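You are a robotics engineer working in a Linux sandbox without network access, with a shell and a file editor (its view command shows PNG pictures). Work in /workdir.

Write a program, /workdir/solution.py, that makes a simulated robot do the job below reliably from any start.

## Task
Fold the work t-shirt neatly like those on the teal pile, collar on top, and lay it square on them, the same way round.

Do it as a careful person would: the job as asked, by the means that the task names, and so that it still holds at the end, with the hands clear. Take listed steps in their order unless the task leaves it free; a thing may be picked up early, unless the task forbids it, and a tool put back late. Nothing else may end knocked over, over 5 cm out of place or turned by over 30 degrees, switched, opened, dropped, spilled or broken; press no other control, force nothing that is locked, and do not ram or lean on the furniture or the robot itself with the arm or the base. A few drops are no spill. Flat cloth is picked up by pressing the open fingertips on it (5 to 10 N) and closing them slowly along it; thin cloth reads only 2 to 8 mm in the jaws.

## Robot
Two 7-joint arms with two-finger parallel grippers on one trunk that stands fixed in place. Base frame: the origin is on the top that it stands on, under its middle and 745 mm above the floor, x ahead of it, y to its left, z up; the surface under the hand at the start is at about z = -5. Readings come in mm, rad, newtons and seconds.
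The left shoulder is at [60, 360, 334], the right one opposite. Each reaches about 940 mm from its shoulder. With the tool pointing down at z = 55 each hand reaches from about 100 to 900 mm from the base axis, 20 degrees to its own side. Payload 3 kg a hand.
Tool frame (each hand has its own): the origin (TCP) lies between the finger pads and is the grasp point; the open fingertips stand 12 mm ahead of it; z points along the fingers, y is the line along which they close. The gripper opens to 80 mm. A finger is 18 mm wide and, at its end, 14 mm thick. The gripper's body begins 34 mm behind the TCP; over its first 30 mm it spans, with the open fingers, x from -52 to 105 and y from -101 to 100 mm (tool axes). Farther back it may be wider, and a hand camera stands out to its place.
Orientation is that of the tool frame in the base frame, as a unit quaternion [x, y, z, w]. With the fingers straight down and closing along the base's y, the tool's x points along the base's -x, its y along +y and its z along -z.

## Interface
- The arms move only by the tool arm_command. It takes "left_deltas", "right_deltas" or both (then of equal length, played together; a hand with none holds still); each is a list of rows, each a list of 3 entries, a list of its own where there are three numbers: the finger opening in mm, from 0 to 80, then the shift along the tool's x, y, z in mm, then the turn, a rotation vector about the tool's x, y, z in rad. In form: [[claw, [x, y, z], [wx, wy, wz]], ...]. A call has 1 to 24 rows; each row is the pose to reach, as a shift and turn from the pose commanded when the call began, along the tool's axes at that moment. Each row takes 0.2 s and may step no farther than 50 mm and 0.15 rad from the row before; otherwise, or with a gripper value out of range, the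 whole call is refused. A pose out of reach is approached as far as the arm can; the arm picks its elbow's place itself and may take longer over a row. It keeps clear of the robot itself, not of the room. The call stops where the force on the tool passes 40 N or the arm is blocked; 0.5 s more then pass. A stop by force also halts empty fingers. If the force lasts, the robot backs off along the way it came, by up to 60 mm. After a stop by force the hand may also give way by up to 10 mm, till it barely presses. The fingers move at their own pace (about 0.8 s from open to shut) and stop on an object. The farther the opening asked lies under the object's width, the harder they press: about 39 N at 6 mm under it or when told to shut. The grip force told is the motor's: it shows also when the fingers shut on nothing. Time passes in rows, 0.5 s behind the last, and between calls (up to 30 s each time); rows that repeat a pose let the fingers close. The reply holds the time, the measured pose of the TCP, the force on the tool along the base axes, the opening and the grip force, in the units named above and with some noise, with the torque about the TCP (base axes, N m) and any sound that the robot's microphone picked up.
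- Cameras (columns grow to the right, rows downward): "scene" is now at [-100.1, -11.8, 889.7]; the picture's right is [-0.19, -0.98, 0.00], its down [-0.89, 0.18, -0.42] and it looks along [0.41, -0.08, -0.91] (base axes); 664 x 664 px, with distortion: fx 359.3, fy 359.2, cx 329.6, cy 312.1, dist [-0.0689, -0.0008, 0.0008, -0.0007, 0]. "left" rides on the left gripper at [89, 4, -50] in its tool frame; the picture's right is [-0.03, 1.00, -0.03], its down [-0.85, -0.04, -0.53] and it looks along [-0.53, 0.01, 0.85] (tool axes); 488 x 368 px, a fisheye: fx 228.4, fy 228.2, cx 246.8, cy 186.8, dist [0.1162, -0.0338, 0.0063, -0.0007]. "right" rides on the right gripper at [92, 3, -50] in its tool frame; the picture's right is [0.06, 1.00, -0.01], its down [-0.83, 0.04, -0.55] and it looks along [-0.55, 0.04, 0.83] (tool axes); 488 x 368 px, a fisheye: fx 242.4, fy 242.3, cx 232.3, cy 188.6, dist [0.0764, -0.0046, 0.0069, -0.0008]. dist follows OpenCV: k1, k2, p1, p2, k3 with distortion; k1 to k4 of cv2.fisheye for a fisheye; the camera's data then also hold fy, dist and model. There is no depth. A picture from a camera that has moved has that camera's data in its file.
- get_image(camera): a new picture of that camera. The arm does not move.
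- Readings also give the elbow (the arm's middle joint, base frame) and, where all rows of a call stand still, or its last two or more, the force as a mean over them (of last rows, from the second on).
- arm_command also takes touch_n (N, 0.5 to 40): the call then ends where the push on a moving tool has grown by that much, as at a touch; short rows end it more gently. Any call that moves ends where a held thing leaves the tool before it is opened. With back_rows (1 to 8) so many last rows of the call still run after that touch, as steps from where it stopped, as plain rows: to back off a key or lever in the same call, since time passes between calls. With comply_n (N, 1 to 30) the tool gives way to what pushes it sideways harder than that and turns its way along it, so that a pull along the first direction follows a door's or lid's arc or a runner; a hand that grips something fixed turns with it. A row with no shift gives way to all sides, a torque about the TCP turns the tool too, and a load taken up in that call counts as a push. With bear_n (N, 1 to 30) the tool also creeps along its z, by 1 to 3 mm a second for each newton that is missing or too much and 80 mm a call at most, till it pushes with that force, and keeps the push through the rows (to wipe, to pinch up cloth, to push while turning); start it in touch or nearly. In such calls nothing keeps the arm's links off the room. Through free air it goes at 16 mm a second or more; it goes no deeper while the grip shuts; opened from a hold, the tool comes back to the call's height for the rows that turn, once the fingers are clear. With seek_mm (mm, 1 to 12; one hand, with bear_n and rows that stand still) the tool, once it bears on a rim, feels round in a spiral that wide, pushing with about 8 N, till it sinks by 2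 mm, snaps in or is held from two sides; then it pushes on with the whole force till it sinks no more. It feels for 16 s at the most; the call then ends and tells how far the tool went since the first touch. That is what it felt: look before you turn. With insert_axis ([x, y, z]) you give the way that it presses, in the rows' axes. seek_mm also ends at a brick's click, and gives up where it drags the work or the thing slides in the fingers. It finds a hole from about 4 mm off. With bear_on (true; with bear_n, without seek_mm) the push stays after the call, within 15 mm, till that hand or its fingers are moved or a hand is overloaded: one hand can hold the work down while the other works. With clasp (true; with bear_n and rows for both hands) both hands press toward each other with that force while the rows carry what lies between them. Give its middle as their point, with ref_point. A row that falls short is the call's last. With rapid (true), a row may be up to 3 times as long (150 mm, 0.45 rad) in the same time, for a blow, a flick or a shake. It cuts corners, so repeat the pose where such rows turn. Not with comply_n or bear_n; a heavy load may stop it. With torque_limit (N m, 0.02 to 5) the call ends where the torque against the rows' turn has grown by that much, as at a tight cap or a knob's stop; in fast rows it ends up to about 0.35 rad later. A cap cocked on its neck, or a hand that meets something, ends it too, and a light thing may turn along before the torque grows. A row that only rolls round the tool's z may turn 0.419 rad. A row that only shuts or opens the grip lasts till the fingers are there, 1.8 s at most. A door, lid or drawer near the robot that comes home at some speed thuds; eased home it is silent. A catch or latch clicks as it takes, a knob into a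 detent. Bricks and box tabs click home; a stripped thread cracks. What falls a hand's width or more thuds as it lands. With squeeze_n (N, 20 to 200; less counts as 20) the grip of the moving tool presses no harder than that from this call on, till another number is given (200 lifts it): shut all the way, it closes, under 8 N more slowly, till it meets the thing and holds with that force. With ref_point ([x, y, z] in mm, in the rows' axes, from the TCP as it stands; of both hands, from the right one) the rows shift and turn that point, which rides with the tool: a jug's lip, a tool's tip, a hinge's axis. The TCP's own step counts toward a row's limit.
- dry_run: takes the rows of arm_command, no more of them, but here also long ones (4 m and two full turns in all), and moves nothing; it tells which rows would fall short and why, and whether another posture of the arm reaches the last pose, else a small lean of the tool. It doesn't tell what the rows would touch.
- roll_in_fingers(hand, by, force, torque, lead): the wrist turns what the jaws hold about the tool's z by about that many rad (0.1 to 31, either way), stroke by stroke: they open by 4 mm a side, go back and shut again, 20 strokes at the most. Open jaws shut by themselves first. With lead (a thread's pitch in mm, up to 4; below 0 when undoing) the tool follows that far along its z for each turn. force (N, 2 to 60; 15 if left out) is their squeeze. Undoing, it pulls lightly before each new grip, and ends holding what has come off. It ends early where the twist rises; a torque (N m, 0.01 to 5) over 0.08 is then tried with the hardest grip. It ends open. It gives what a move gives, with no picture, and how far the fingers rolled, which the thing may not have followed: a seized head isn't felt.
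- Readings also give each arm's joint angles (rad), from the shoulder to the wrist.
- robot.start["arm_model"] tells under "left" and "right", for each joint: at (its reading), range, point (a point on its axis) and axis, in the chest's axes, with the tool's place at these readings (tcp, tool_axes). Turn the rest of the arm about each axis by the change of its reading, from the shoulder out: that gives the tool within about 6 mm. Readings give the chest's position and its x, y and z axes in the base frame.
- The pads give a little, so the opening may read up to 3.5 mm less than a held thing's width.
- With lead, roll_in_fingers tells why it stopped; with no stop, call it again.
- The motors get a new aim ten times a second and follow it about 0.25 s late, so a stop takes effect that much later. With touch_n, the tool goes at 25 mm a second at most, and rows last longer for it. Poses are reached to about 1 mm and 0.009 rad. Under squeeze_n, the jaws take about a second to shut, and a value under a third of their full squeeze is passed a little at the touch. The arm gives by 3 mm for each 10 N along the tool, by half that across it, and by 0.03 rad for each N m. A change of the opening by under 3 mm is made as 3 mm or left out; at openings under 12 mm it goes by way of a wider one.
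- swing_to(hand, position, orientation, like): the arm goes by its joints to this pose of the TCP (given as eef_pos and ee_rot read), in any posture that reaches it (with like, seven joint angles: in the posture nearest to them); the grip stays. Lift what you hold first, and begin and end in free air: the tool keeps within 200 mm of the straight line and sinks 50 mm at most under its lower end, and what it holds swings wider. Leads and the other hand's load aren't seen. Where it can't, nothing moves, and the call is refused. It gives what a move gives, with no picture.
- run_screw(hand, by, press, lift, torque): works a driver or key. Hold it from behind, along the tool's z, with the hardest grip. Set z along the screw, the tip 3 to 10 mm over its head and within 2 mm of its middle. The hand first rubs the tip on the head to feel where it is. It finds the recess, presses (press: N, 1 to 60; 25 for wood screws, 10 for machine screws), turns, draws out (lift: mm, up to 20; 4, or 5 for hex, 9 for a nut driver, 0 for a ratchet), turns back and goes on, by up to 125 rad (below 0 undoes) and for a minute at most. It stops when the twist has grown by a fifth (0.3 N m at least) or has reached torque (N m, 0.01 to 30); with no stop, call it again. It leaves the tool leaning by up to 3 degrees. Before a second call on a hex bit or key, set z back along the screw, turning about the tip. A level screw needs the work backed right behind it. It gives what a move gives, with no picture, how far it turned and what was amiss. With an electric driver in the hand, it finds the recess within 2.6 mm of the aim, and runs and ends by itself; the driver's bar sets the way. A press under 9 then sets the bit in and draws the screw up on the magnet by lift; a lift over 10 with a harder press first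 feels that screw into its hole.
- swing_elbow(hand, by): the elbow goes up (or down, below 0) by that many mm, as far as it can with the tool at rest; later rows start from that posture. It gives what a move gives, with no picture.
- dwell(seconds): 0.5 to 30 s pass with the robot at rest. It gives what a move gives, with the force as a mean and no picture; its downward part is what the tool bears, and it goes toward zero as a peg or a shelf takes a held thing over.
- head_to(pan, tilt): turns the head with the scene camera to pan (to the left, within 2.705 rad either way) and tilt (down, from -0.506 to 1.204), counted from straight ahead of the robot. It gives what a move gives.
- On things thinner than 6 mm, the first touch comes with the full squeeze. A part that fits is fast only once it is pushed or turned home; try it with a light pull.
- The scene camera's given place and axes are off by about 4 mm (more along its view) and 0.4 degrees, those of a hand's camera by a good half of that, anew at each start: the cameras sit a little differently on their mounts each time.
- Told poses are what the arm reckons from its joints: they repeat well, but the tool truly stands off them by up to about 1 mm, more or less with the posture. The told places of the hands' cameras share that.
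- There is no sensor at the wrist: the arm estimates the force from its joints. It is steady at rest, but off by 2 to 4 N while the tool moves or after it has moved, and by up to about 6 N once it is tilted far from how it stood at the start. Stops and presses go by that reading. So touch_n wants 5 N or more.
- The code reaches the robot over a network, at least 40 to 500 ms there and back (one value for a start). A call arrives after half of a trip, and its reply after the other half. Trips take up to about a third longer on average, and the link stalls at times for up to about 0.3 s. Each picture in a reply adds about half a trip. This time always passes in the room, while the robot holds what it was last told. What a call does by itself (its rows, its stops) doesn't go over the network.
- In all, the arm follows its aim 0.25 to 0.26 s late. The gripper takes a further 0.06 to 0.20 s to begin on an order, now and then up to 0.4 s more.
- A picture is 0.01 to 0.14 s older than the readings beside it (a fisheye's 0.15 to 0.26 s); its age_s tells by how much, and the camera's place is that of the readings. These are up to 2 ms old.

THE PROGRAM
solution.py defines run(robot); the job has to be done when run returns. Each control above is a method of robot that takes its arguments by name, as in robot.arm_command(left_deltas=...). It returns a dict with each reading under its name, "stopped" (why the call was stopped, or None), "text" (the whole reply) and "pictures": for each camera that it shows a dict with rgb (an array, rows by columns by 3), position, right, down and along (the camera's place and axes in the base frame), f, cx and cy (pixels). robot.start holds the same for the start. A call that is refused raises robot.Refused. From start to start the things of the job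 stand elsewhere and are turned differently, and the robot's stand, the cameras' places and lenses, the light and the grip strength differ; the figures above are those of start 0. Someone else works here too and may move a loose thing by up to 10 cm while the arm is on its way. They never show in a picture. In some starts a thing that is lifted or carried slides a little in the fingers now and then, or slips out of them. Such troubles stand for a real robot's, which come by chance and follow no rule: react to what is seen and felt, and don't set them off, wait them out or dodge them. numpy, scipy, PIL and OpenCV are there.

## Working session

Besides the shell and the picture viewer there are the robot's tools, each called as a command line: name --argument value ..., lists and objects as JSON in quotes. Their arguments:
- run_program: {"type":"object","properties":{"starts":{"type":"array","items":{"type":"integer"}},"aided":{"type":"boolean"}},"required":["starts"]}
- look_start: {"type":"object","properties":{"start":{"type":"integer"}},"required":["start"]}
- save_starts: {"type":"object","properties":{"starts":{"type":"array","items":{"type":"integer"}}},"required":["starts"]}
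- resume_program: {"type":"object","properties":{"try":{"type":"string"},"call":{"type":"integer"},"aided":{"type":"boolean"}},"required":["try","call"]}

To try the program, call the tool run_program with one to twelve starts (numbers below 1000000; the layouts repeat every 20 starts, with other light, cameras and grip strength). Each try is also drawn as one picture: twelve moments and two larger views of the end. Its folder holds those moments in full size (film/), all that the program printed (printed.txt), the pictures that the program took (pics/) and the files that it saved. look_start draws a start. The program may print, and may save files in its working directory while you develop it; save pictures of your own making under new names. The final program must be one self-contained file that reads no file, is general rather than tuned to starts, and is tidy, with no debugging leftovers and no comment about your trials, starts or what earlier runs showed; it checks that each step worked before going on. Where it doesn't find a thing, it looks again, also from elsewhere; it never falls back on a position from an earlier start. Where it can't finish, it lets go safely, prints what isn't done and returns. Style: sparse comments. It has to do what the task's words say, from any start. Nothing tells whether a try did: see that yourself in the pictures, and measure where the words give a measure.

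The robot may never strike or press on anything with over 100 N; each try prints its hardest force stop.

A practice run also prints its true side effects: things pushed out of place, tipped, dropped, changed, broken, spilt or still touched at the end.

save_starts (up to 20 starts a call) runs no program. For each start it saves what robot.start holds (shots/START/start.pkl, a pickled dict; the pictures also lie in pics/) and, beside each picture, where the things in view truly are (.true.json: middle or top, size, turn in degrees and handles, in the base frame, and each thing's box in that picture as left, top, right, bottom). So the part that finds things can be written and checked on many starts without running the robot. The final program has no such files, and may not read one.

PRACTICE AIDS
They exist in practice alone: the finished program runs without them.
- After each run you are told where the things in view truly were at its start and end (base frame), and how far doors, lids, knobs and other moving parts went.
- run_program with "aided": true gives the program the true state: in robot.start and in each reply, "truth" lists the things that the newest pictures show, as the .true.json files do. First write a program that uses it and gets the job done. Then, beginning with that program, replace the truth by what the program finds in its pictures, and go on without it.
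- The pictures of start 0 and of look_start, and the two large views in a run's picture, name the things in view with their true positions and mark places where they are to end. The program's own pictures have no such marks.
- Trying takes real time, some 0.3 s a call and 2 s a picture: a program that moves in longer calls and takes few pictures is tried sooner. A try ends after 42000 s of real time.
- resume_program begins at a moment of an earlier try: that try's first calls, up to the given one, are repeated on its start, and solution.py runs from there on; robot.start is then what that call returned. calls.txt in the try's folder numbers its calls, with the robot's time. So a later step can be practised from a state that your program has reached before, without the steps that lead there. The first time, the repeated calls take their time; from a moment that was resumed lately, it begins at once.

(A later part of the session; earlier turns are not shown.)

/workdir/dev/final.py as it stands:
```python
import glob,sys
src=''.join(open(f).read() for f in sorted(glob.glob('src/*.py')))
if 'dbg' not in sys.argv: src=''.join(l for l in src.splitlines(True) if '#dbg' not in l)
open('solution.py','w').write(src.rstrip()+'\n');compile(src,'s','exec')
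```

run_program --starts '[126,117,123,124,125,129,131,52,53,56,58,119]' --aided true

```text
start 126: the program ran to its end; ended at 195 s after 90 calls; force stops 0; side effects: none; picture: runs/052_start126/film.png
truly, at the start (base frame, mm): work t-shirt middle [380.0, -57.0, 8.0], its own corners (two of the hem, then the upper outer ends) [[639.0, -251.0, -1.0], [656.0, 211.0, 11.0], [254.0, 255.0, 11.0], [256.0, -414.0, 4.0]], the middle of its top edge [149.0, -84.0, -1.0], 72% lying open; folded work t-shirt middle [545.0, 485.0, 27.0], turned 73.0 degrees; folded work t-shirt middle [544.0, 499.0, 6.0], turned 70.0 degrees
truly, at the end (base frame, mm): work t-shirt middle [554.0, 476.0, 51.0], its own corners (two of the hem, then the upper outer ends) [[391.0, 424.0, 41.0], [449.0, 556.0, 42.0], [482.0, 497.0, 43.0], [457.0, 496.0, 61.0]], the middle of its top edge [375.0, 531.0, 38.0], 30% lying open; folded work t-shirt middle [543.0, 479.0, 27.0], turned 74.0 degrees; folded work t-shirt middle [542.0, 493.0, 6.0], turned 71.0 degrees
PILE 29.0 349 271 LEAN 6 PINCH 3.9@22 4.4@25 STRIP [(-136, 119), (-133, 135), (-141, 139)] -7 OFF [-3. 75.] FELT 16.4 1.3 0.7 [-0.  1.  2.] OFF [ 4. -9.] APART 23 PINCH 6.2@37 6.0@26 ROLL [0. 0.] 1 TUCK -1 142 [ 0. -0. -1.] [ 142. -135.] BEYOND 16 2 OFF [  1. -84.] FELT 16.3 -1.4 -0.5 [ 0. -2. -2.] OFF [-2. -8.] [(82, 0.3)] END 89 194.1 wall 1382

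start 117: the program ran to its end; ended at 211 s after 102 calls; force stops 0; side effects: none; picture: runs/052_start117/film.png
truly, at the start (base frame, mm): work t-shirt middle [352.0, -32.0, 6.0], its own corners (two of the hem, then the upper outer ends) [[658.0, -139.0, -3.0], [534.0, 307.0, 9.0], [137.0, 228.0, 9.0], [343.0, -410.0, 2.0]], the middle of its top edge [140.0, -128.0, -3.0], 72% lying open
truly, at the end (base frame, mm): work t-shirt middle [347.0, 496.0, 48.0], its own corners (two of the hem, then the upper outer ends) [[263.0, 366.0, 37.0], [198.0, 543.0, 41.0], [281.0, 513.0, 40.0], [273.0, 466.0, 40.0]], the middle of its top edge [157.0, 455.0, 36.0], 31% lying open; folded work t-shirt middle [337.0, 493.0, 25.0], turned 105.0 degrees; folded work t-shirt middle [332.0, 494.0, 4.0], turned 102.0 degrees
PILE 28.0 350 272 LEAN 18 PINCH 3.5@34 4.1@32 STRIP [(-131, 134), (-139, 147), (-139, 140)] 3 OFF [ 0. 75.] FELT 15.3 0.9 0.7 [ 0.  0. -1.] OFF [ 3. -7.] APART 18 PINCH 5.9@31 5.7@31 ROLL [0. 0.] 1 TUCK 1 104 [0. 0. 0.] [104. 135.] TUCK -1 80 [ 2. -1. -1.] [  80. -135.] TUCK -1 85 [-0. -1. -2.] [  85. -128.] BEYOND 24 4 OFF [  3. -82.] FELT 15.8 0.9 0.5 [-0. -1. -0.] OFF [-6. -8.] [(85, 0.31)] END 101 210.6 wall 1392

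start 123: the program ran to its end; ended at 165 s after 82 calls; force stops 0; side effects: none; picture: runs/052_start123/film.png
truly, at the start (base frame, mm): work t-shirt middle [409.0, -31.0, 4.0], its own corners (two of the hem, then the upper outer ends) [[659.0, -236.0, -4.0], [696.0, 225.0, 7.0], [297.0, 287.0, 8.0], [270.0, -382.0, 1.0]], the middle of its top edge [177.0, -48.0, -4.0], 72% lying open; folded work t-shirt middle [537.0, 483.0, 24.0], turned 85.0 degrees; folded work t-shirt middle [532.0, 491.0, 3.0], turned 83.0 degrees
truly, at the end (base frame, mm): work t-shirt middle [558.0, 486.0, 50.0], its own corners (two of the hem, then the upper outer ends) [[419.0, 436.0, 41.0], [452.0, 560.0, 39.0], [499.0, 525.0, 55.0], [482.0, 532.0, 65.0]], the middle of its top edge [374.0, 503.0, 35.0], 28% lying open; folded work t-shirt middle [540.0, 479.0, 24.0], turned 86.0 degrees; folded work t-shirt middle [534.0, 486.0, 3.0], turned 83.0 degrees
PILE 28.0 347 270 LEAN 0 PINCH 3.5@46 3.8@45 STRIP [(-132, 123), (-136, 136), (-135, 142)] -4 OFF [ -6. 110.] FELT 17.0 2.4 0.2 [0. 4. 2.] OFF [ 5. -8.] APART 27 PINCH 7.1@36 7.1@27 ROLL [1. 0.] 1 BEYOND 13 9 OFF [  -2. -119.] FELT 16.8 1.0 0.5 [-1. -2.  1.] OFF [1. 2.] [(84, 0.28)] END 81 164.7 wall 1401

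start 124: the program ran to its end; ended at 170 s after 84 calls; force stops 0; side effects: none; picture: runs/052_start124/film.png
truly, at the start (base frame, mm): work t-shirt middle [389.0, -60.0, 1.0], its own corners (two of the hem, then the upper outer ends) [[634.0, -272.0, -8.0], [683.0, 188.0, 4.0], [286.0, 260.0, 4.0], [241.0, -408.0, -2.0]], the middle of its top edge [156.0, -71.0, -8.0], 72% lying open; folded work t-shirt middle [459.0, 510.0, 20.0], turned 86.0 degrees
truly, at the end (base frame, mm): work t-shirt middle [473.0, 504.0, 43.0], its own corners (two of the hem, then the upper outer ends) [[336.0, 414.0, 34.0], [352.0, 575.0, 31.0], [407.0, 560.0, 38.0], [373.0, 507.0, 46.0]], the middle of its top edge [284.0, 518.0, 32.0], 28% lying open; folded work t-shirt middle [461.0, 504.0, 20.0], turned 87.0 degrees; folded work t-shirt middle [457.0, 506.0, 0.0], turned 84.0 degrees
PILE 28.0 346 270 LEAN 0 PINCH 3.9@24 4.2@24 STRIP [(-126, 123), (-128, 132), (-141, 138)] 3 OFF [-3. 80.] FELT 17.1 0.7 0.1 [1. 0. 0.] OFF [  2. -10.] APART 22 PINCH 6.9@18 6.6@15 ROLL [5. 8.] 0.75 BEYOND 18 2 OFF [ -2. -90.] FELT 17.0 1.1 -0.3 [-1. -2. -1.] OFF [-1. -7.] [(80, 0.28)] END 83 169.9 wall 1190

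start 125: the program ran to its end; ended at 209 s after 94 calls; force stops 0; side effects: none; picture: runs/052_start125/film.png
truly, at the start (base frame, mm): work t-shirt middle [425.0, -44.0, 9.0], its own corners (two of the hem, then the upper outer ends) [[667.0, -260.0, 1.0], [722.0, 200.0, 12.0], [326.0, 277.0, 13.0], [272.0, -390.0, 5.0]], the middle of its top edge [192.0, -52.0, 1.0], 72% lying open; folded work t-shirt middle [520.0, 510.0, 28.0], turned 90.0 degrees
truly, at the end (base frame, mm): work t-shirt middle [550.0, 518.0, 54.0], its own corners (two of the hem, then the upper outer ends) [[409.0, 446.0, 56.0], [425.0, 569.0, 45.0], [499.0, 512.0, 55.0], [453.0, 544.0, 60.0]], the middle of its top edge [363.0, 513.0, 40.0], 28% lying open; folded work t-shirt middle [524.0, 509.0, 28.0], turned 91.0 degrees; folded work t-shirt middle [520.0, 509.0, 8.0], turned 89.0 degrees
PILE 33.0 344 268 LEAN 0 PINCH 4.1@23 4.3@24 STRIP [(-137, 110), (-132, 130), (-129, 131)] -21 OFF [-10. 140.] FELT 16.8 -0.3 -0.2 [0. 1. 0.] OFF [ 1. -7.] APART 24 PINCH 8.1@18 7.5@11 ROLL [2. 0.] 1 TUCK 1 82 [-0.  1. -0.] [ 82. 133.] TUCK 1 95 [ 0.  1. -0.] [ 95. 126.] BEYOND 26 2 OFF [ -10. -147.] FELT 16.4 1.9 -0.4 [ 0. -1. -0.] OFF [13.  8.] [(85, 0.28)] END 93 207.9 wall 1561

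start 129: the program ran to its end; ended at 171 s after 82 calls; force stops 0; side effects: none; picture: runs/052_start129/film.png
truly, at the start (base frame, mm): work t-shirt middle [368.0, 1.0, 7.0], its own corners (two of the hem, then the upper outer ends) [[651.0, -155.0, -2.0], [603.0, 305.0, 10.0], [199.0, 292.0, 10.0], [295.0, -370.0, 3.0]], the middle of its top edge [143.0, -58.0, -2.0], 72% lying open; folded work t-shirt middle [385.0, 535.0, 26.0], turned 88.0 degrees; folded work t-shirt middle [380.0, 549.0, 6.0], turned 86.0 degrees
truly, at the end (base frame, mm): work t-shirt middle [394.0, 542.0, 49.0], its own corners (two of the hem, then the upper outer ends) [[244.0, 473.0, 44.0], [255.0, 607.0, 41.0], [319.0, 559.0, 42.0], [306.0, 577.0, 57.0]], the middle of its top edge [214.0, 547.0, 38.0], 28% lying open; folded work t-shirt middle [383.0, 532.0, 26.0], turned 89.0 degrees; folded work t-shirt middle [378.0, 545.0, 6.0], turned 87.0 degrees
PILE 33.0 349 272 LEAN 0 PINCH 3.6@23 3.9@23 STRIP [(-134, 119), (-128, 130), (-140, 139)] -8 OFF [-2. 75.] FELT 16.8 2.6 -0.5 [-0.  2.  0.] OFF [ 4. -6.] APART 18 PINCH 7.8@20 6.6@18 ROLL [4. 0.] 1 BEYOND 15 8 OFF [  2. -81.] FELT 16.8 2.2 0.9 [-1. -4.  0.] OFF [-8.  3.] [(80, 0.28)] END 81 170.2 wall 1209

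start 131: the program ran to its end; ended at 177 s after 82 calls; force stops 0; side effects: none; picture: runs/052_start131/film.png
truly, at the start (base frame, mm): work t-shirt middle [353.0, 11.0, 7.0], its own corners (two of the hem, then the upper outer ends) [[615.0, -180.0, -1.0], [625.0, 283.0, 10.0], [223.0, 321.0, 11.0], [235.0, -348.0, 4.0]], the middle of its top edge [122.0, -20.0, -1.0], 72% lying open; folded work t-shirt middle [459.0, 531.0, 26.0], turned 85.0 degrees; folded work t-shirt middle [454.0, 540.0, 6.0], turned 83.0 degrees
truly, at the end (base frame, mm): work t-shirt middle [479.0, 539.0, 51.0], its own corners (two of the hem, then the upper outer ends) [[326.0, 477.0, 48.0], [366.0, 611.0, 40.0], [420.0, 580.0, 64.0], [406.0, 584.0, 64.0]], the middle of its top edge [293.0, 544.0, 38.0], 29% lying open; folded work t-shirt middle [462.0, 530.0, 26.0], turned 85.0 degrees; folded work t-shirt middle [457.0, 538.0, 6.0], turned 83.0 degrees
PILE 31.0 349 271 LEAN 0 PINCH 4.0@28 4.2@35 STRIP [(-126, 118), (-131, 131), (-137, 133)] -7 OFF [ -5. 100.] FELT 16.4 0.1 0.4 [ 0.  2. -2.] OFF [ 3. -4.] APART 18 PINCH 7.4@28 7.8@28 ROLL [5. 2.] 1 BEYOND 17 -4 OFF [  -3. -105.] FELT 16.2 1.3 -0.3 [ 1. -0. -1.] OFF [0. 6.] [(82, 0.29)] END 81 176.5 wall 1360

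start 52: the program ran to its end; ended at 228 s after 95 calls; force stops 0; side effects: none; picture: runs/052_start52/film.png
truly, at the start (base frame, mm): work t-shirt middle [378.0, 4.0, 1.0], its own corners (two of the hem, then the upper outer ends) [[642.0, -183.0, -7.0], [647.0, 279.0, 4.0], [244.0, 313.0, 5.0], [264.0, -356.0, -2.0]], the middle of its top edge [148.0, -29.0, -7.0], 72% lying open; folded work t-shirt middle [525.0, 533.0, 21.0], turned 79.0 degrees
truly, at the end (base frame, mm): work t-shirt middle [544.0, 540.0, 46.0], its own corners (two of the hem, then the upper outer ends) [[386.0, 502.0, 36.0], [432.0, 628.0, 34.0], [495.0, 561.0, 36.0], [456.0, 582.0, 56.0]], the middle of its top edge [366.0, 571.0, 35.0], 28% lying open; folded work t-shirt middle [524.0, 533.0, 21.0], turned 80.0 degrees; folded work t-shirt middle [522.0, 548.0, 0.0], turned 77.0 degrees
PILE 27.0 347 270 LEAN 0 PINCH 3.9@38 3.9@38 STRIP [(-132, 121), (-133, 135), (-134, 129)] -9 OFF [ -7. 115.] FELT 14.8 1.3 0.4 [1. 2. 0.] OFF [ 3. -2.] APART 24 PINCH 7.0@32 6.0@35 ROLL [0. 0.] 1 TUCK 1 83 [ 1.  1. -1.] [ 83. 134.] TUCK 1 93 [1. 2. 2.] [ 93. 127.] BEYOND 17 5 OFF [  -4. -117.] FELT 16.0 1.9 0.2 [-2. -2. -1.] OFF [-1.  6.] [(82, 0.28)] END 94 226.2 wall 1539

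start 53: the program ran to its end; ended at 214 s after 95 calls; force stops 0; side effects: none; picture: runs/052_start53/film.png
truly, at the start (base frame, mm): work t-shirt middle [354.0, -3.0, 3.0], its own corners (two of the hem, then the upper outer ends) [[642.0, -150.0, -5.0], [580.0, 308.0, 6.0], [176.0, 283.0, 6.0], [293.0, -376.0, 0.0]], the middle of its top edge [130.0, -69.0, -5.0], 72% lying open; folded work t-shirt middle [371.0, 537.0, 22.0], turned 92.0 degrees; folded work t-shirt middle [365.0, 547.0, 2.0], turned 89.0 degrees
truly, at the end (base frame, mm): work t-shirt middle [388.0, 536.0, 46.0], its own corners (two of the hem, then the upper outer ends) [[261.0, 446.0, 40.0], [264.0, 585.0, 35.0], [317.0, 542.0, 48.0], [286.0, 533.0, 39.0]], the middle of its top edge [207.0, 534.0, 34.0], 29% lying open; folded work t-shirt middle [371.0, 531.0, 22.0], turned 92.0 degrees; folded work t-shirt middle [365.0, 542.0, 2.0], turned 89.0 degrees
PILE 24.0 349 272 LEAN 0 PINCH 3.8@24 4.2@25 STRIP [(-126, 123), (-133, 130), (-136, 142)] 0 OFF [-2. 80.] FELT 16.3 3.2 0.5 [-1.  3.  1.] OFF [ 5. -7.] APART 18 PINCH 7.2@24 6.1@25 ROLL [0. 4.] 1 TUCK -1 91 [ 1. -5.  4.] [  91. -135.] TUCK 1 90 [2. 2. 2.] [ 90. 128.] BEYOND 16 11 OFF [  3. -88.] FELT 16.8 3.0 0.4 [ 3. -4.  2.] OFF [ 2. -5.] [(84, 0.29)] END 94 212.7 wall 1439

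start 56: the program ran to its end; ended at 188 s after 89 calls; force stops 0; side effects: none; picture: runs/052_start56/film.png
truly, at the start (base frame, mm): work t-shirt middle [436.0, -51.0, 3.0], its own corners (two of the hem, then the upper outer ends) [[698.0, -242.0, -6.0], [708.0, 220.0, 6.0], [306.0, 259.0, 6.0], [318.0, -411.0, -1.0]], the middle of its top edge [206.0, -82.0, -6.0], 72% lying open; folded work t-shirt middle [399.0, 540.0, 22.0], turned 87.0 degrees; folded work t-shirt middle [394.0, 548.0, 1.0], turned 85.0 degrees
truly, at the end (base frame, mm): work t-shirt middle [428.0, 542.0, 46.0], its own corners (two of the hem, then the upper outer ends) [[280.0, 455.0, 36.0], [295.0, 584.0, 39.0], [342.0, 544.0, 46.0], [350.0, 573.0, 58.0]], the middle of its top edge [253.0, 551.0, 33.0], 29% lying open; folded work t-shirt middle [401.0, 537.0, 22.0], turned 88.0 degrees; folded work t-shirt middle [395.0, 544.0, 1.0], turned 86.0 degrees
PILE 18.0 349 272 LEAN 0 PINCH 3.8@34 4.0@34 STRIP [(-126, 121), (-131, 133), (-134, 129)] -3 OFF [-4. 85.] FELT 16.5 1.3 0.2 [-1.  3.  2.] OFF [-1. -5.] APART 18 PINCH 8.0@28 7.1@29 ROLL [0. 0.] 1 TUCK 1 77 [-2.  4.  4.] [ 77. 135.] BEYOND 24 1 OFF [ -5. -89.] FELT 16.9 1.3 0.2 [ 2. -3. -2.] OFF [12.  3.] [(82, 0.29)] END 88 186.9 wall 1450

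start 58: the program ran to its end; ended at 226 s after 93 calls; force stops 0; side effects: none; picture: runs/052_start58/film.png
truly, at the start (base frame, mm): work t-shirt middle [379.0, -8.0, 9.0], its own corners (two of the hem, then the upper outer ends) [[671.0, -148.0, 1.0], [596.0, 308.0, 12.0], [194.0, 273.0, 13.0], [328.0, -383.0, 5.0]], the middle of its top edge [157.0, -81.0, 1.0], 72% lying open; folded work t-shirt middle [338.0, 534.0, 28.0], turned 106.0 degrees; folded work t-shirt middle [334.0, 532.0, 8.0], turned 103.0 degrees
truly, at the end (base frame, mm): work t-shirt middle [360.0, 544.0, 53.0], its own corners (two of the hem, then the upper outer ends) [[252.0, 403.0, 43.0], [212.0, 564.0, 44.0], [296.0, 543.0, 55.0], [277.0, 541.0, 73.0]], the middle of its top edge [186.0, 498.0, 40.0], 29% lying open; folded work t-shirt middle [343.0, 533.0, 28.0], turned 107.0 degrees; folded work t-shirt middle [339.0, 530.0, 8.0], turned 105.0 degrees
PILE 32.0 346 270 LEAN 0 PINCH 3.9@31 4.3@31 STRIP [(-128, 123), (-133, 134), (-136, 129)] -1 OFF [  0. 130.] FELT 16.4 3.7 1.0 [-1.  1.  1.] OFF [ 6. -6.] APART 18 PINCH 7.0@24 7.8@20 ROLL [0. 0.] 1 TUCK 1 122 [-1.  1. -0.] [122. 134.] TUCK -1 77 [ 0. -1.  1.] [  77. -134.] BEYOND 16 1 OFF [   6. -136.] FELT 16.2 1.9 -0.3 [-0. -5. -0.] OFF [10.  2.] [(84, 0.29)] END 92 224.9 wall 1508

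start 119: the program ran to its end; ended at 175 s after 83 calls; force stops 0; side effects: none; picture: runs/052_start119/film.png
truly, at the start (base frame, mm): work t-shirt middle [419.0, 41.0, 3.0], its own corners (two of the hem, then the upper outer ends) [[712.0, -97.0, -5.0], [635.0, 359.0, 6.0], [233.0, 321.0, 7.0], [370.0, -334.0, 0.0]], the middle of its top edge [198.0, -33.0, -5.0], 72% lying open; folded work t-shirt middle [407.0, 602.0, 23.0], turned 103.0 degrees; folded work t-shirt middle [402.0, 602.0, 2.0], turned 101.0 degrees
truly, at the end (base frame, mm): work t-shirt middle [429.0, 608.0, 49.0], its own corners (two of the hem, then the upper outer ends) [[313.0, 498.0, 42.0], [325.0, 601.0, 44.0], [370.0, 595.0, 54.0], [345.0, 625.0, 66.0]], the middle of its top edge [251.0, 571.0, 34.0], 27% lying open; folded work t-shirt middle [409.0, 597.0, 23.0], turned 104.0 degrees; folded work t-shirt middle [405.0, 596.0, 2.0], turned 101.0 degrees
PILE 25.0 351 274 LEAN 0 PINCH 3.7@32 4.4@10 STRIP [(-130, 119), (-125, 126), (-126, 124)] -3 OFF [-20. 199.] FELT 17.1 -1.0 1.1 [-3.  1. -1.] OFF [-1. -6.] APART 18 PINCH 7.4@25 7.0@19 ROLL [0. 4.] 1 BEYOND 18 6 OFF [ -22. -205.] FELT 17.0 1.9 0.0 [-3. -1. -2.] OFF [ 6. -3.] [(88, 0.27)] END 82 174.3 wall 1390
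```

```bash
cd /workdir && python dev/ev.py 6 052
```

```text
052_start52 tips [[-10, -68], [-7, 78]] end [352, 354, 364] sides [(-147, 149), (-136, 148), (-128, 142)]
052_start53 tips [[-6, -60], [-5, 82]] end [359, 362, 362] sides [(-142, 142), (-135, 146), (-125, 143)]
052_start56 tips [[9, -73], [7, 73]] end [367, 361, 362] sides [(-145, 150), (-138, 144), (-129, 136)]
052_start58 tips [[-1, -70], [-1, 73]] end [360, 358, 357] sides [(-147, 136), (-141, 145), (-132, 138)]
052_start117 tips [[-18, -65], [-22, 73]] end [354, 357, 354] sides [(-149, 146), (-149, 144), (-149, 140)]
052_start119 tips [[-6, -68], [-9, 81]] end [365, 364, 361] sides [(-136, 138), (-135, 136), (-129, 132)]
052_start123 tips [[-15, -65], [-12, 84]] end [354, 355, 352] sides [(-138, 138), (-131, 145), (-135, 143)]
052_start124 tips [[-19, -72], [-18, 75]] end [354, 358, 352] sides [(-146, 137), (-138, 134), (-131, 135)]
052_start125 tips [[-8, -72], [1, 77]] end [356, 366, 368] sides [(-134, 149), (-130, 144), (-128, 140)]
052_start126 tips [[-16, -68], [-15, 71]] end [351, 357, 357] sides [(-144, 143), (-147, 140), (-135, 136)]
052_start129 tips [[-15, -67], [-15, 83]] end [344, 356, 355] sides [(-137, 143), (-132, 140), (-130, 140)]
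052_start131 tips [[-12, -78], [-17, 71]] end [351, 357, 360] sides [(-137, 136), (-130, 144), (-128, 145)]
```

View /workdir/pics/t.png

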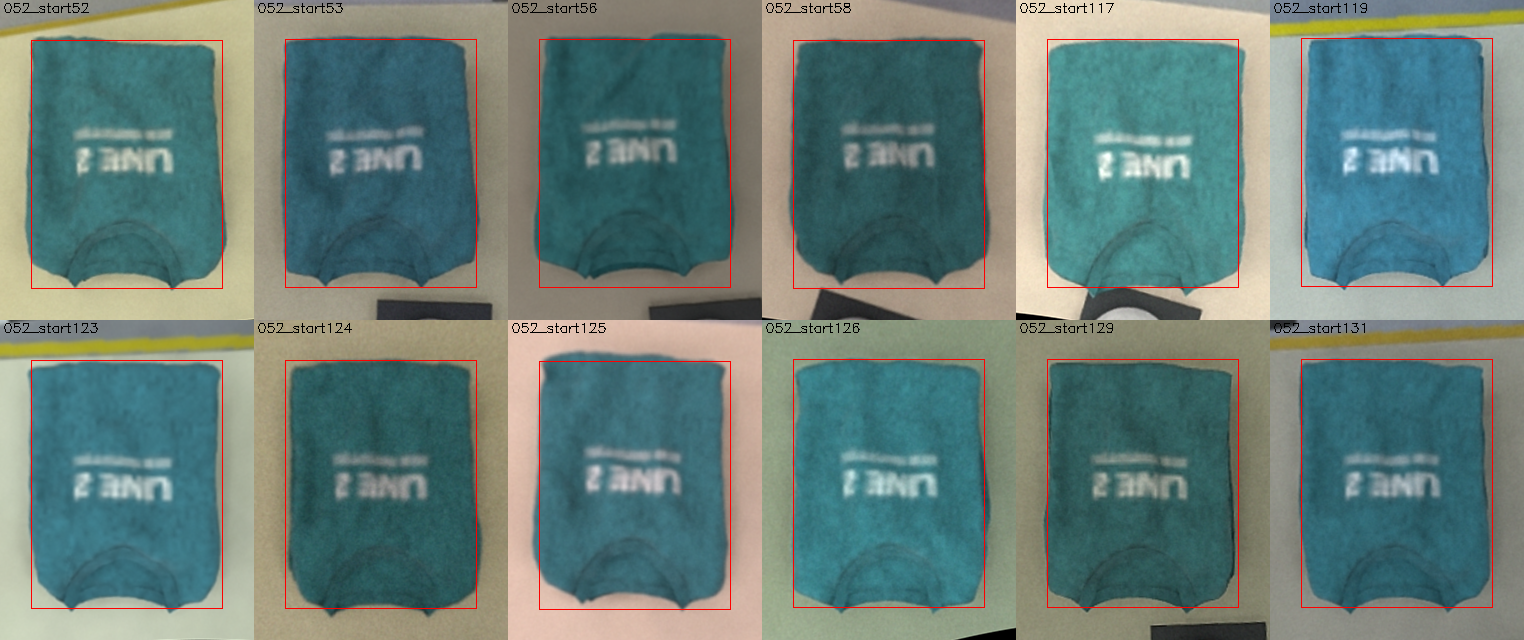

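```bash
cd /workdir && python dev/final.py && cp solution.py dev/sol_053.py && cp -r src dev/src053 && grep -n "print\|open(\|dbg\|truth" solution.py; awk 'length>120' solution.py | wc -l; python -m pyflakes solution.py 2>&1 | head; tail -30 solution.py; grep -n "#" solution.py
```

```text
881:            print(f"Not done: {what}: {trouble}")
0
python3.13: No module named pyflakes
        holding = [hand for hand in HANDS if arms.holds(hand)]
        if holding:
            drop = min(arms.pose[hand][2] for hand in HANDS) - self.pile_top - 70
            with suppress(Failed):
                arms.move(raised(arms.pose, -max(drop, 0)), touch_n=10)
        arms.set_grip(OPEN)
        arms.move({hand: p + [0, 0, np.clip(self.level + 160 - p[2], 0, None), 0, 0, 0]
                   for hand, p in arms.pose.items()})
        arms.move(PARKED)


def run(robot):
    job = Job(robot)

    def attempt(what, *steps):
        try:
            for step in steps:
                step()
        except (Failed, robot.Refused) as trouble:
            print(f"Not done: {what}: {trouble}")
            with suppress(Failed, robot.Refused):
                job.let_go()
            return False
        return True

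    if attempt("folding the shirt and laying it on the pile", job.survey, job.measure_pile, job.pinch_fold_line,
               job.hang_by_fold_line, job.lay_strip, job.check_strip):
        attempt("folding the shirt in half and laying it square on the pile", job.draw_pile, job.hang_by_middle,
                job.open_pleats, job.lay_on_pile, job.smooth_fold, job.square_up)
        attempt("sliding the pile back to its place", job.return_pile)
63:# ---------------------------------------------------------------- seeing
102:                seen &= rays @ camera["tool"].apply([1, 0, 1.1]) > 0  # short of the fingers
324:# ---------------------------------------------------------------- moving
531:# ---------------------------------------------------------------- the job
539:        self.level = -5.0  # of the table, till the fingers have felt it
540:        self.home = None  # the pile's own place, once it is to be drawn closer
602:        for lean in range(0, 40, 6):  # away from the right arm's base
674:        # Narrower than the pile: the folds open a little when the strip hangs.
699:        self.span = width - 2 * 60  # far enough in to hold the folded-in sides as well
768:        self.span += 8  # taut, so that the front hangs flat
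786:        t = t * 545 / (520 + s.clip(25))  # what shows farther away hangs higher, and so looks wider
791:        for share in (1, 0.75, 0.5, 0.25, 0):  # this brings the wrists closer together
```

run_program --starts '[132,133,134,135,136,137,138,139,140,141,142,143]'

```text
start 132: the program ran to its end; ended at 183 s after 88 calls; force stops 0; side effects: none; picture: runs/053_start132/film.png
truly, at the start (base frame, mm): work t-shirt middle [378.0, 4.0, 1.0], its own corners (two of the hem, then the upper outer ends) [[642.0, -183.0, -7.0], [647.0, 279.0, 4.0], [244.0, 313.0, 5.0], [264.0, -356.0, -2.0]], the middle of its top edge [148.0, -29.0, -7.0], 72% lying open; folded work t-shirt middle [525.0, 533.0, 21.0], turned 79.0 degrees; folded work t-shirt middle [522.0, 548.0, 0.0], turned 77.0 degrees
truly, at the end (base frame, mm): work t-shirt middle [537.0, 525.0, 48.0], its own corners (two of the hem, then the upper outer ends) [[388.0, 463.0, 36.0], [422.0, 576.0, 39.0], [470.0, 532.0, 42.0], [452.0, 571.0, 61.0]], the middle of its top edge [352.0, 560.0, 32.0], 29% lying open; folded work t-shirt middle [523.0, 529.0, 21.0], turned 80.0 degrees; folded work t-shirt middle [520.0, 543.0, 0.0], turned 78.0 degrees

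start 133: the program ran to its end; ended at 167 s after 82 calls; force stops 0; side effects: none; picture: runs/053_start133/film.png
truly, at the start (base frame, mm): work t-shirt middle [354.0, -3.0, 3.0], its own corners (two of the hem, then the upper outer ends) [[642.0, -150.0, -5.0], [580.0, 308.0, 6.0], [176.0, 283.0, 6.0], [293.0, -376.0, 0.0]], the middle of its top edge [130.0, -69.0, -5.0], 72% lying open
truly, at the end (base frame, mm): work t-shirt middle [390.0, 534.0, 45.0], its own corners (two of the hem, then the upper outer ends) [[260.0, 451.0, 42.0], [273.0, 591.0, 36.0], [316.0, 541.0, 45.0], [286.0, 527.0, 53.0]], the middle of its top edge [199.0, 530.0, 34.0], 30% lying open; folded work t-shirt middle [373.0, 531.0, 22.0], turned 92.0 degrees; folded work t-shirt middle [367.0, 540.0, 2.0], turned 90.0 degrees

start 134: the program ran to its end; ended at 230 s after 94 calls; force stops 0; side effects: none; picture: runs/053_start134/film.png
truly, at the start (base frame, mm): work t-shirt middle [399.0, 30.0, 10.0], its own corners (two of the hem, then the upper outer ends) [[683.0, -124.0, 2.0], [632.0, 335.0, 13.0], [229.0, 320.0, 14.0], [329.0, -342.0, 7.0]], the middle of its top edge [174.0, -31.0, 2.0], 72% lying open; folded work t-shirt middle [354.0, 577.0, 29.0], turned 101.0 degrees; folded work t-shirt middle [348.0, 581.0, 9.0], turned 98.0 degrees
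truly, at the end (base frame, mm): work t-shirt middle [370.0, 570.0, 54.0], its own corners (two of the hem, then the upper outer ends) [[258.0, 454.0, 44.0], [232.0, 604.0, 44.0], [294.0, 576.0, 52.0], [280.0, 522.0, 52.0]], the middle of its top edge [184.0, 537.0, 41.0], 29% lying open; folded work t-shirt middle [360.0, 568.0, 29.0], turned 102.0 degrees; folded work t-shirt middle [355.0, 571.0, 9.0], turned 99.0 degrees

start 135: the program ran to its end; ended at 193 s after 94 calls; force stops 0; side effects: none; picture: runs/053_start135/film.png
truly, at the start (base frame, mm): work t-shirt middle [426.0, 2.0, 4.0], its own corners (two of the hem, then the upper outer ends) [[728.0, -116.0, -4.0], [620.0, 334.0, 7.0], [222.0, 269.0, 8.0], [403.0, -376.0, 1.0]], the middle of its top edge [211.0, -86.0, -4.0], 72% lying open; folded work t-shirt middle [319.0, 532.0, 24.0], turned 100.0 degrees
truly, at the end (base frame, mm): work t-shirt middle [335.0, 532.0, 48.0], its own corners (two of the hem, then the upper outer ends) [[223.0, 410.0, 42.0], [200.0, 587.0, 39.0], [268.0, 562.0, 47.0], [241.0, 547.0, 51.0]], the middle of its top edge [147.0, 493.0, 35.0], 30% lying open; folded work t-shirt middle [318.0, 527.0, 24.0], turned 101.0 degrees; folded work t-shirt middle [310.0, 537.0, 3.0], turned 98.0 degrees

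start 136: the program ran to its end; ended at 188 s after 87 calls; force stops 0; side effects: none; picture: runs/053_start136/film.png
truly, at the start (base frame, mm): work t-shirt middle [436.0, -51.0, 3.0], its own corners (two of the hem, then the upper outer ends) [[698.0, -242.0, -6.0], [708.0, 220.0, 6.0], [306.0, 259.0, 6.0], [318.0, -411.0, -1.0]], the middle of its top edge [206.0, -82.0, -6.0], 72% lying open; folded work t-shirt middle [399.0, 540.0, 22.0], turned 87.0 degrees; folded work t-shirt middle [394.0, 548.0, 1.0], turned 85.0 degrees
truly, at the end (base frame, mm): work t-shirt middle [414.0, 545.0, 44.0], its own corners (two of the hem, then the upper outer ends) [[268.0, 484.0, 41.0], [277.0, 642.0, 35.0], [342.0, 580.0, 36.0], [332.0, 580.0, 50.0]], the middle of its top edge [227.0, 544.0, 33.0], 29% lying open; folded work t-shirt middle [400.0, 536.0, 22.0], turned 88.0 degrees; folded work t-shirt middle [394.0, 544.0, 1.0], turned 85.0 degrees

start 137: the program ran to its end; ended at 170 s after 90 calls; force stops 0; side effects: none; picture: runs/053_start137/film.png
truly, at the start (base frame, mm): work t-shirt middle [352.0, -32.0, 6.0], its own corners (two of the hem, then the upper outer ends) [[658.0, -139.0, -3.0], [534.0, 307.0, 9.0], [137.0, 228.0, 9.0], [343.0, -410.0, 2.0]], the middle of its top edge [140.0, -128.0, -3.0], 72% lying open; folded work t-shirt middle [332.0, 499.0, 25.0], turned 104.0 degrees; folded work t-shirt middle [327.0, 501.0, 4.0], turned 102.0 degrees
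truly, at the end (base frame, mm): work t-shirt middle [353.0, 508.0, 47.0], its own corners (two of the hem, then the upper outer ends) [[255.0, 415.0, 38.0], [203.0, 560.0, 38.0], [274.0, 513.0, 39.0], [251.0, 478.0, 51.0]], the middle of its top edge [176.0, 459.0, 36.0], 29% lying open; folded work t-shirt middle [336.0, 498.0, 25.0], turned 105.0 degrees; folded work t-shirt middle [331.0, 499.0, 4.0], turned 102.0 degrees

start 138: the program ran to its end; ended at 215 s after 98 calls; force stops 0; side effects: none; picture: runs/053_start138/film.png
truly, at the start (base frame, mm): work t-shirt middle [379.0, -8.0, 9.0], its own corners (two of the hem, then the upper outer ends) [[671.0, -148.0, 1.0], [596.0, 308.0, 12.0], [194.0, 273.0, 13.0], [328.0, -383.0, 5.0]], the middle of its top edge [157.0, -81.0, 1.0], 72% lying open; folded work t-shirt middle [338.0, 534.0, 28.0], turned 106.0 degrees; folded work t-shirt middle [334.0, 532.0, 8.0], turned 103.0 degrees
truly, at the end (base frame, mm): work t-shirt middle [355.0, 536.0, 52.0], its own corners (two of the hem, then the upper outer ends) [[268.0, 418.0, 43.0], [216.0, 567.0, 43.0], [290.0, 515.0, 53.0], [254.0, 532.0, 49.0]], the middle of its top edge [173.0, 488.0, 40.0], 30% lying open; folded work t-shirt middle [342.0, 529.0, 28.0], turned 106.0 degrees; folded work t-shirt middle [338.0, 527.0, 8.0], turned 104.0 degrees

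start 139: the program ran to its end; ended at 184 s after 87 calls; force stops 0; side effects: none; picture: runs/053_start139/film.png
truly, at the start (base frame, mm): work t-shirt middle [419.0, 41.0, 3.0], its own corners (two of the hem, then the upper outer ends) [[712.0, -97.0, -5.0], [635.0, 359.0, 6.0], [233.0, 321.0, 7.0], [370.0, -334.0, 0.0]], the middle of its top edge [198.0, -33.0, -5.0], 72% lying open; folded work t-shirt middle [407.0, 602.0, 23.0], turned 103.0 degrees
truly, at the end (base frame, mm): work t-shirt middle [429.0, 608.0, 45.0], its own corners (two of the hem, then the upper outer ends) [[311.0, 496.0, 41.0], [280.0, 627.0, 41.0], [353.0, 591.0, 39.0], [338.0, 596.0, 55.0]], the middle of its top edge [246.0, 580.0, 34.0], 29% lying open; folded work t-shirt middle [410.0, 597.0, 23.0], turned 104.0 degrees; folded work t-shirt middle [406.0, 596.0, 2.0], turned 101.0 degrees

start 140: the program ran to its end; ended at 169 s after 86 calls; force stops 1, the hardest at 40 N; side effects: staff pile was pushed out of place; picture: runs/053_start140/film.png
truly, at the start (base frame, mm): work t-shirt middle [350.0, -5.0, 6.0], its own corners (two of the hem, then the upper outer ends) [[630.0, -169.0, -3.0], [593.0, 292.0, 9.0], [189.0, 290.0, 9.0], [269.0, -375.0, 2.0]], the middle of its top edge [124.0, -59.0, -3.0], 72% lying open; folded work t-shirt middle [416.0, 540.0, 25.0], turned 96.0 degrees; folded work t-shirt middle [411.0, 540.0, 4.0], turned 93.0 degrees
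truly, at the end (base frame, mm): work t-shirt middle [437.0, 415.0, 50.0], its own corners (two of the hem, then the upper outer ends) [[313.0, 310.0, 44.0], [303.0, 478.0, 42.0], [380.0, 439.0, 55.0], [344.0, 420.0, 57.0]], the middle of its top edge [257.0, 418.0, 36.0], 30% lying open; folded work t-shirt middle [423.0, 416.0, 25.0], turned 92.0 degrees; folded work t-shirt middle [418.0, 420.0, 4.0], turned 89.0 degrees
Not done: sliding the pile back to its place: stopped in row 5 (left hand): the force on the tool passed its limit at 40 N (the readings are from after the stop); the commanded pose is now the measured one

start 141: the program ran to its end; ended at 169 s after 82 calls; force stops 0; side effects: none; picture: runs/053_start141/film.png
truly, at the start (base frame, mm): work t-shirt middle [378.0, -31.0, 5.0], its own corners (two of the hem, then the upper outer ends) [[668.0, -174.0, -3.0], [599.0, 284.0, 8.0], [196.0, 253.0, 9.0], [323.0, -405.0, 2.0]], the middle of its top edge [155.0, -100.0, -3.0], 72% lying open; folded work t-shirt middle [403.0, 516.0, 25.0], turned 96.0 degrees; folded work t-shirt middle [398.0, 516.0, 4.0], turned 93.0 degrees
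truly, at the end (base frame, mm): work t-shirt middle [422.0, 516.0, 47.0], its own corners (two of the hem, then the upper outer ends) [[286.0, 411.0, 41.0], [286.0, 594.0, 37.0], [351.0, 533.0, 40.0], [318.0, 527.0, 51.0]], the middle of its top edge [233.0, 512.0, 36.0], 29% lying open; folded work t-shirt middle [405.0, 509.0, 25.0], turned 96.0 degrees; folded work t-shirt middle [401.0, 509.0, 4.0], turned 93.0 degrees

start 142: the program ran to its end; ended at 195 s after 93 calls; force stops 0; side effects: none; picture: runs/053_start142/film.png
truly, at the start (base frame, mm): work t-shirt middle [386.0, -30.0, 4.0], its own corners (two of the hem, then the upper outer ends) [[627.0, -246.0, -4.0], [683.0, 213.0, 7.0], [287.0, 292.0, 8.0], [232.0, -376.0, 1.0]], the middle of its top edge [153.0, -37.0, -4.0], 72% lying open; folded work t-shirt middle [478.0, 484.0, 23.0], turned 72.0 degrees; folded work t-shirt middle [477.0, 496.0, 3.0], turned 69.0 degrees
truly, at the end (base frame, mm): work t-shirt middle [498.0, 482.0, 46.0], its own corners (two of the hem, then the upper outer ends) [[327.0, 425.0, 42.0], [407.0, 648.0, 44.0], [428.0, 541.0, 38.0], [397.0, 504.0, 54.0]], the middle of its top edge [324.0, 520.0, 35.0], 30% lying open; folded work t-shirt middle [481.0, 482.0, 23.0], turned 73.0 degrees; folded work t-shirt middle [480.0, 496.0, 3.0], turned 71.0 degrees

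start 143: the program ran to its end; ended at 264 s after 101 calls; force stops 0; side effects: none; picture: runs/053_start143/film.png
truly, at the start (base frame, mm): work t-shirt middle [409.0, -31.0, 4.0], its own corners (two of the hem, then the upper outer ends) [[659.0, -236.0, -4.0], [696.0, 225.0, 7.0], [297.0, 287.0, 8.0], [270.0, -382.0, 1.0]], the middle of its top edge [177.0, -48.0, -4.0], 72% lying open; folded work t-shirt middle [537.0, 483.0, 24.0], turned 85.0 degrees; folded work t-shirt middle [532.0, 491.0, 3.0], turned 83.0 degrees
truly, at the end (base frame, mm): work t-shirt middle [555.0, 486.0, 48.0], its own corners (two of the hem, then the upper outer ends) [[407.0, 429.0, 42.0], [441.0, 560.0, 41.0], [486.0, 520.0, 45.0], [467.0, 471.0, 58.0]], the middle of its top edge [376.0, 495.0, 35.0], 29% lying open; folded work t-shirt middle [536.0, 481.0, 24.0], turned 86.0 degrees; folded work t-shirt middle [531.0, 488.0, 3.0], turned 83.0 degrees
```

```bash
cd /workdir && tail -14 runs/053_start140/calls.txt | cut -c1-400; ls runs/053_start140 runs/053_start140/film runs/053_start140/pics | grep -v json | tr '\n' ' '
```

```text
73 138.7 s arm_command
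74 138.8 s get_image
75 138.9 s dry_run
76 142.5 s arm_command
77 149.1 s arm_command
78 153.3 s arm_command
79 154.3 s arm_command
80 154.3 s get_image
81 158.2 s arm_command
82 162.1 s arm_command
83 163.5 s arm_command
84 164.4 s arm_command
85 165.8 s arm_command
86 169.1 s arm_command
runs/053_start140: calls.txt film film.png pics printed.txt solution.py  runs/053_start140/film: 00_0s.png 01_5s.png 02_25s.png 03_41s.png 04_54s.png 05_71s.png 06_89s.png 07_102s.png 08_112s.png 09_128s.png 10_153s.png 11_169s.png  runs/053_start140/pics: 000_left.png 000_right.png 000_scene.png 001_scene.png 003_left.png 005_left.png 008_left.png 013_left.png 014_right.png 017_left.png 040_left.png 041_right.png 044_left.png 055_left.png 073_scene.png 077_left.png 093_left.png 101_left.png 
```

View /workdir/runs/053_start140/film.png

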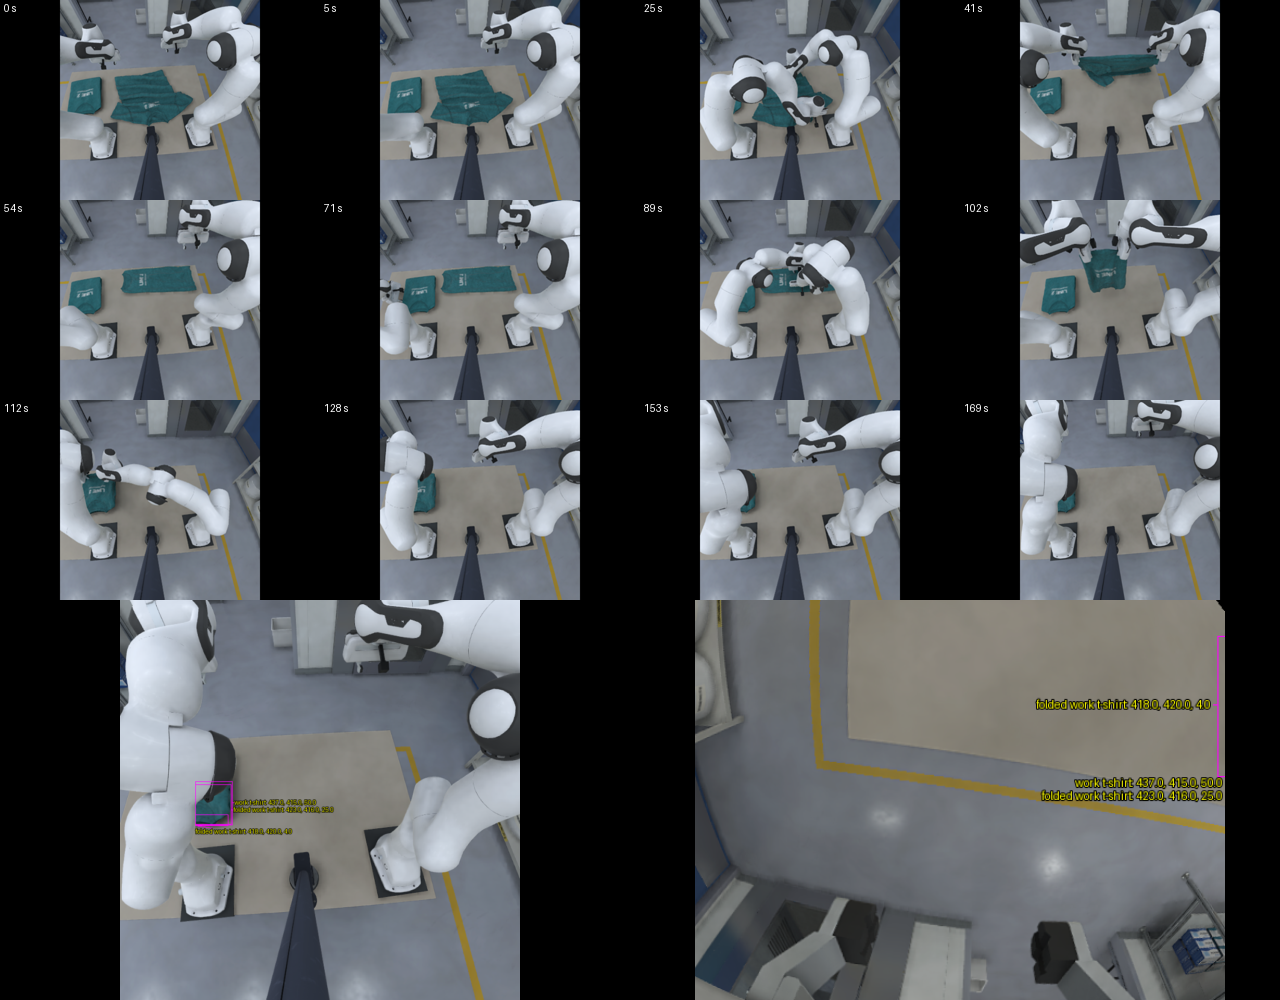

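```bash
cd /workdir && cat > solution.py <<'EOF'
def run(robot):
    print("\n".join(l for l in robot.start["text"].split("\n") if not l.startswith(("right", "chest", "head"))))
    r = robot.arm_command(left_deltas=[[76, [0, 0, 0], [0, 0, 0]]] * 3)
    print(r["left_eef_pos"], r["left_force"], r["left_joint angles"])
EOF
sed -n 30,45p runs/053_start140/calls.txt | tr '\n' ';'; grep -n "return_pile" -A14 runs/050_start120/log.txt | cut -c1-150
```

```text
30 45.2 s arm_command;31 46.1 s arm_command;32 50.2 s arm_command;33 50.2 s get_image;34 50.3 s get_image;35 54.1 s arm_command;36 54.1 s get_image;37 58.2 s arm_command;38 62.1 s arm_command;39 63.5 s arm_command;40 64.3 s arm_command;41 70.6 s arm_command;42 72.1 s arm_command;43 75.7 s arm_command;44 75.7 s get_image;45 79.6 s swing_to;93:[return_pile @80 t200]
94-81 arm  t 205.7  | l [422.9, 229.9, 91.1] F[1.2, 2.0, 1.0] o75.8 g0.0 q[1.9, 0.7, -1.2, 2.6, 0.4, 0.7, -1.3] | r [499.7, -150.0, 279.4] F[-1.6, 1.0
95-82 arm  t 210.0  | l [423.5, 239.8, 17.0] F[0.7, -0.8, 1.8] o75.8 g0.1 q[1.6, 0.8, -0.9, 2.6, 0.5, 0.5, -1.3] | r [499.6, -150.0, 279.4] F[-1.7, 1.
96-83 arm  t 212.2 stopped in row 5 (left hand): the force on the tool changed  | l [423.4, 238.8, 10.4] F[-0.4, 0.1, 2.5] o75.8 g0.1 q[1.6, 0.8, -0.9
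97-84 arm  t 213.4  | l [423.5, 239.1, 15.9] F[1.0, -0.9, -0.2] o75.8 g0.0 q[1.6, 0.7, -0.9, 2.6, 0.5, 0.5, -1.3] | r [499.6, -150.0, 279.4] F[-2.0, 1
98-85 arm  t 220.6  | l [429.1, 390.1, 12.3] F[0.1, -1.6, 1.3] o75.8 g0.0 q[1.2, 0.7, -0.8, 2.7, 0.5, 0.2, -1.6] | r [499.6, -150.0, 279.4] F[-1.7, 1.
99-86 arm  t 222.6  | l [431.2, 360.7, 180.9] F[1.1, 0.9, -1.0] o75.8 g0.1 q[2.0, 0.7, -1.8, 2.7, 0.3, 0.7, -1.6] | r [499.6, -150.0, 279.4] F[-2.4, 0
100-87 arm  t 226.5  | l [435.5, 545.6, 437.8] F[0.0, 0.8, 2.4] o75.8 g0.1 q[1.4, 0.6, -2.1, 2.0, 0.3, 1.7, -0.8] | r [499.6, -149.9, 279.4] F[-2.3, 0
101-88 pic left
```

resume_program --try "053_start140" --call 81 --aided true

```text
start 140: the program ran to its end; ended at 159 s after 1 calls; force stops 0; side effects: staff pile was pushed out of place; picture: runs/054_start140/film.png
truly, at the start (base frame, mm): work t-shirt middle [350.0, -5.0, 6.0], its own corners (two of the hem, then the upper outer ends) [[630.0, -169.0, -3.0], [593.0, 292.0, 9.0], [189.0, 290.0, 9.0], [269.0, -375.0, 2.0]], the middle of its top edge [124.0, -59.0, -3.0], 72% lying open; folded work t-shirt middle [416.0, 540.0, 25.0], turned 96.0 degrees; folded work t-shirt middle [411.0, 540.0, 4.0], turned 93.0 degrees
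truly, at the end (base frame, mm): work t-shirt middle [437.0, 415.0, 50.0], its own corners (two of the hem, then the upper outer ends) [[313.0, 310.0, 44.0], [303.0, 478.0, 42.0], [380.0, 439.0, 55.0], [344.0, 420.0, 57.0]], the middle of its top edge [257.0, 418.0, 36.0], 30% lying open; folded work t-shirt middle [423.0, 416.0, 25.0], turned 92.0 degrees; folded work t-shirt middle [418.0, 420.0, 4.0], turned 89.0 degrees
time_s: 158.2
left_eef_pos: [427.3, 224.8, 93.3]
left_ee_rot: [0.679, 0.696, 0.164, -0.165]
left_force: [0.5, -1.9, 0.8]
left_wrist_torque: [-0.12, 0.18, -0.03]
left_opening: 76.0
left_gripper_force: 0.1
left_joint angles: [1.895, 0.681, -1.243, 2.587, 0.438, 0.675, -1.309]
left_elbow: [64.2, 127.0, 563.0]
left joints allow a turn about the tool's z of: [2.967, -1.396]
[427.2, 225.0, 93.6] [1.0, -1.5, 0.4] [1.895, 0.677, -1.244, 2.588, 0.44, 0.674, -1.309]
```

resume_program --try "053_start140" --call 82 --aided true

```text
start 140: the program ran to its end; ended at 163 s after 1 calls; force stops 0; side effects: staff pile was pushed out of place; picture: runs/055_start140/film.png
truly, at the start (base frame, mm): work t-shirt middle [350.0, -5.0, 6.0], its own corners (two of the hem, then the upper outer ends) [[630.0, -169.0, -3.0], [593.0, 292.0, 9.0], [189.0, 290.0, 9.0], [269.0, -375.0, 2.0]], the middle of its top edge [124.0, -59.0, -3.0], 72% lying open; folded work t-shirt middle [416.0, 540.0, 25.0], turned 96.0 degrees; folded work t-shirt middle [411.0, 540.0, 4.0], turned 93.0 degrees
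truly, at the end (base frame, mm): work t-shirt middle [437.0, 415.0, 50.0], its own corners (two of the hem, then the upper outer ends) [[313.0, 310.0, 44.0], [303.0, 478.0, 42.0], [380.0, 439.0, 55.0], [344.0, 420.0, 57.0]], the middle of its top edge [257.0, 418.0, 36.0], 30% lying open; folded work t-shirt middle [423.0, 416.0, 25.0], turned 92.0 degrees; folded work t-shirt middle [418.0, 420.0, 4.0], turned 89.0 degrees
time_s: 162.1
left_eef_pos: [426.3, 235.1, 18.0]
left_ee_rot: [0.68, 0.696, 0.163, -0.165]
left_force: [0.7, -1.1, 0.1]
left_wrist_torque: [-0.05, 0.01, 0.01]
left_opening: 76.0
left_gripper_force: 0.1
left_joint angles: [1.621, 0.773, -0.922, 2.546, 0.572, 0.499, -1.353]
left_elbow: [113.2, 101.0, 525.0]
left joints allow a turn about the tool's z of: [3.142, -1.745]
[426.5, 234.6, 16.7] [0.9, -1.6, 0.0] [1.618, 0.775, -0.918, 2.546, 0.574, 0.497, -1.353]
```

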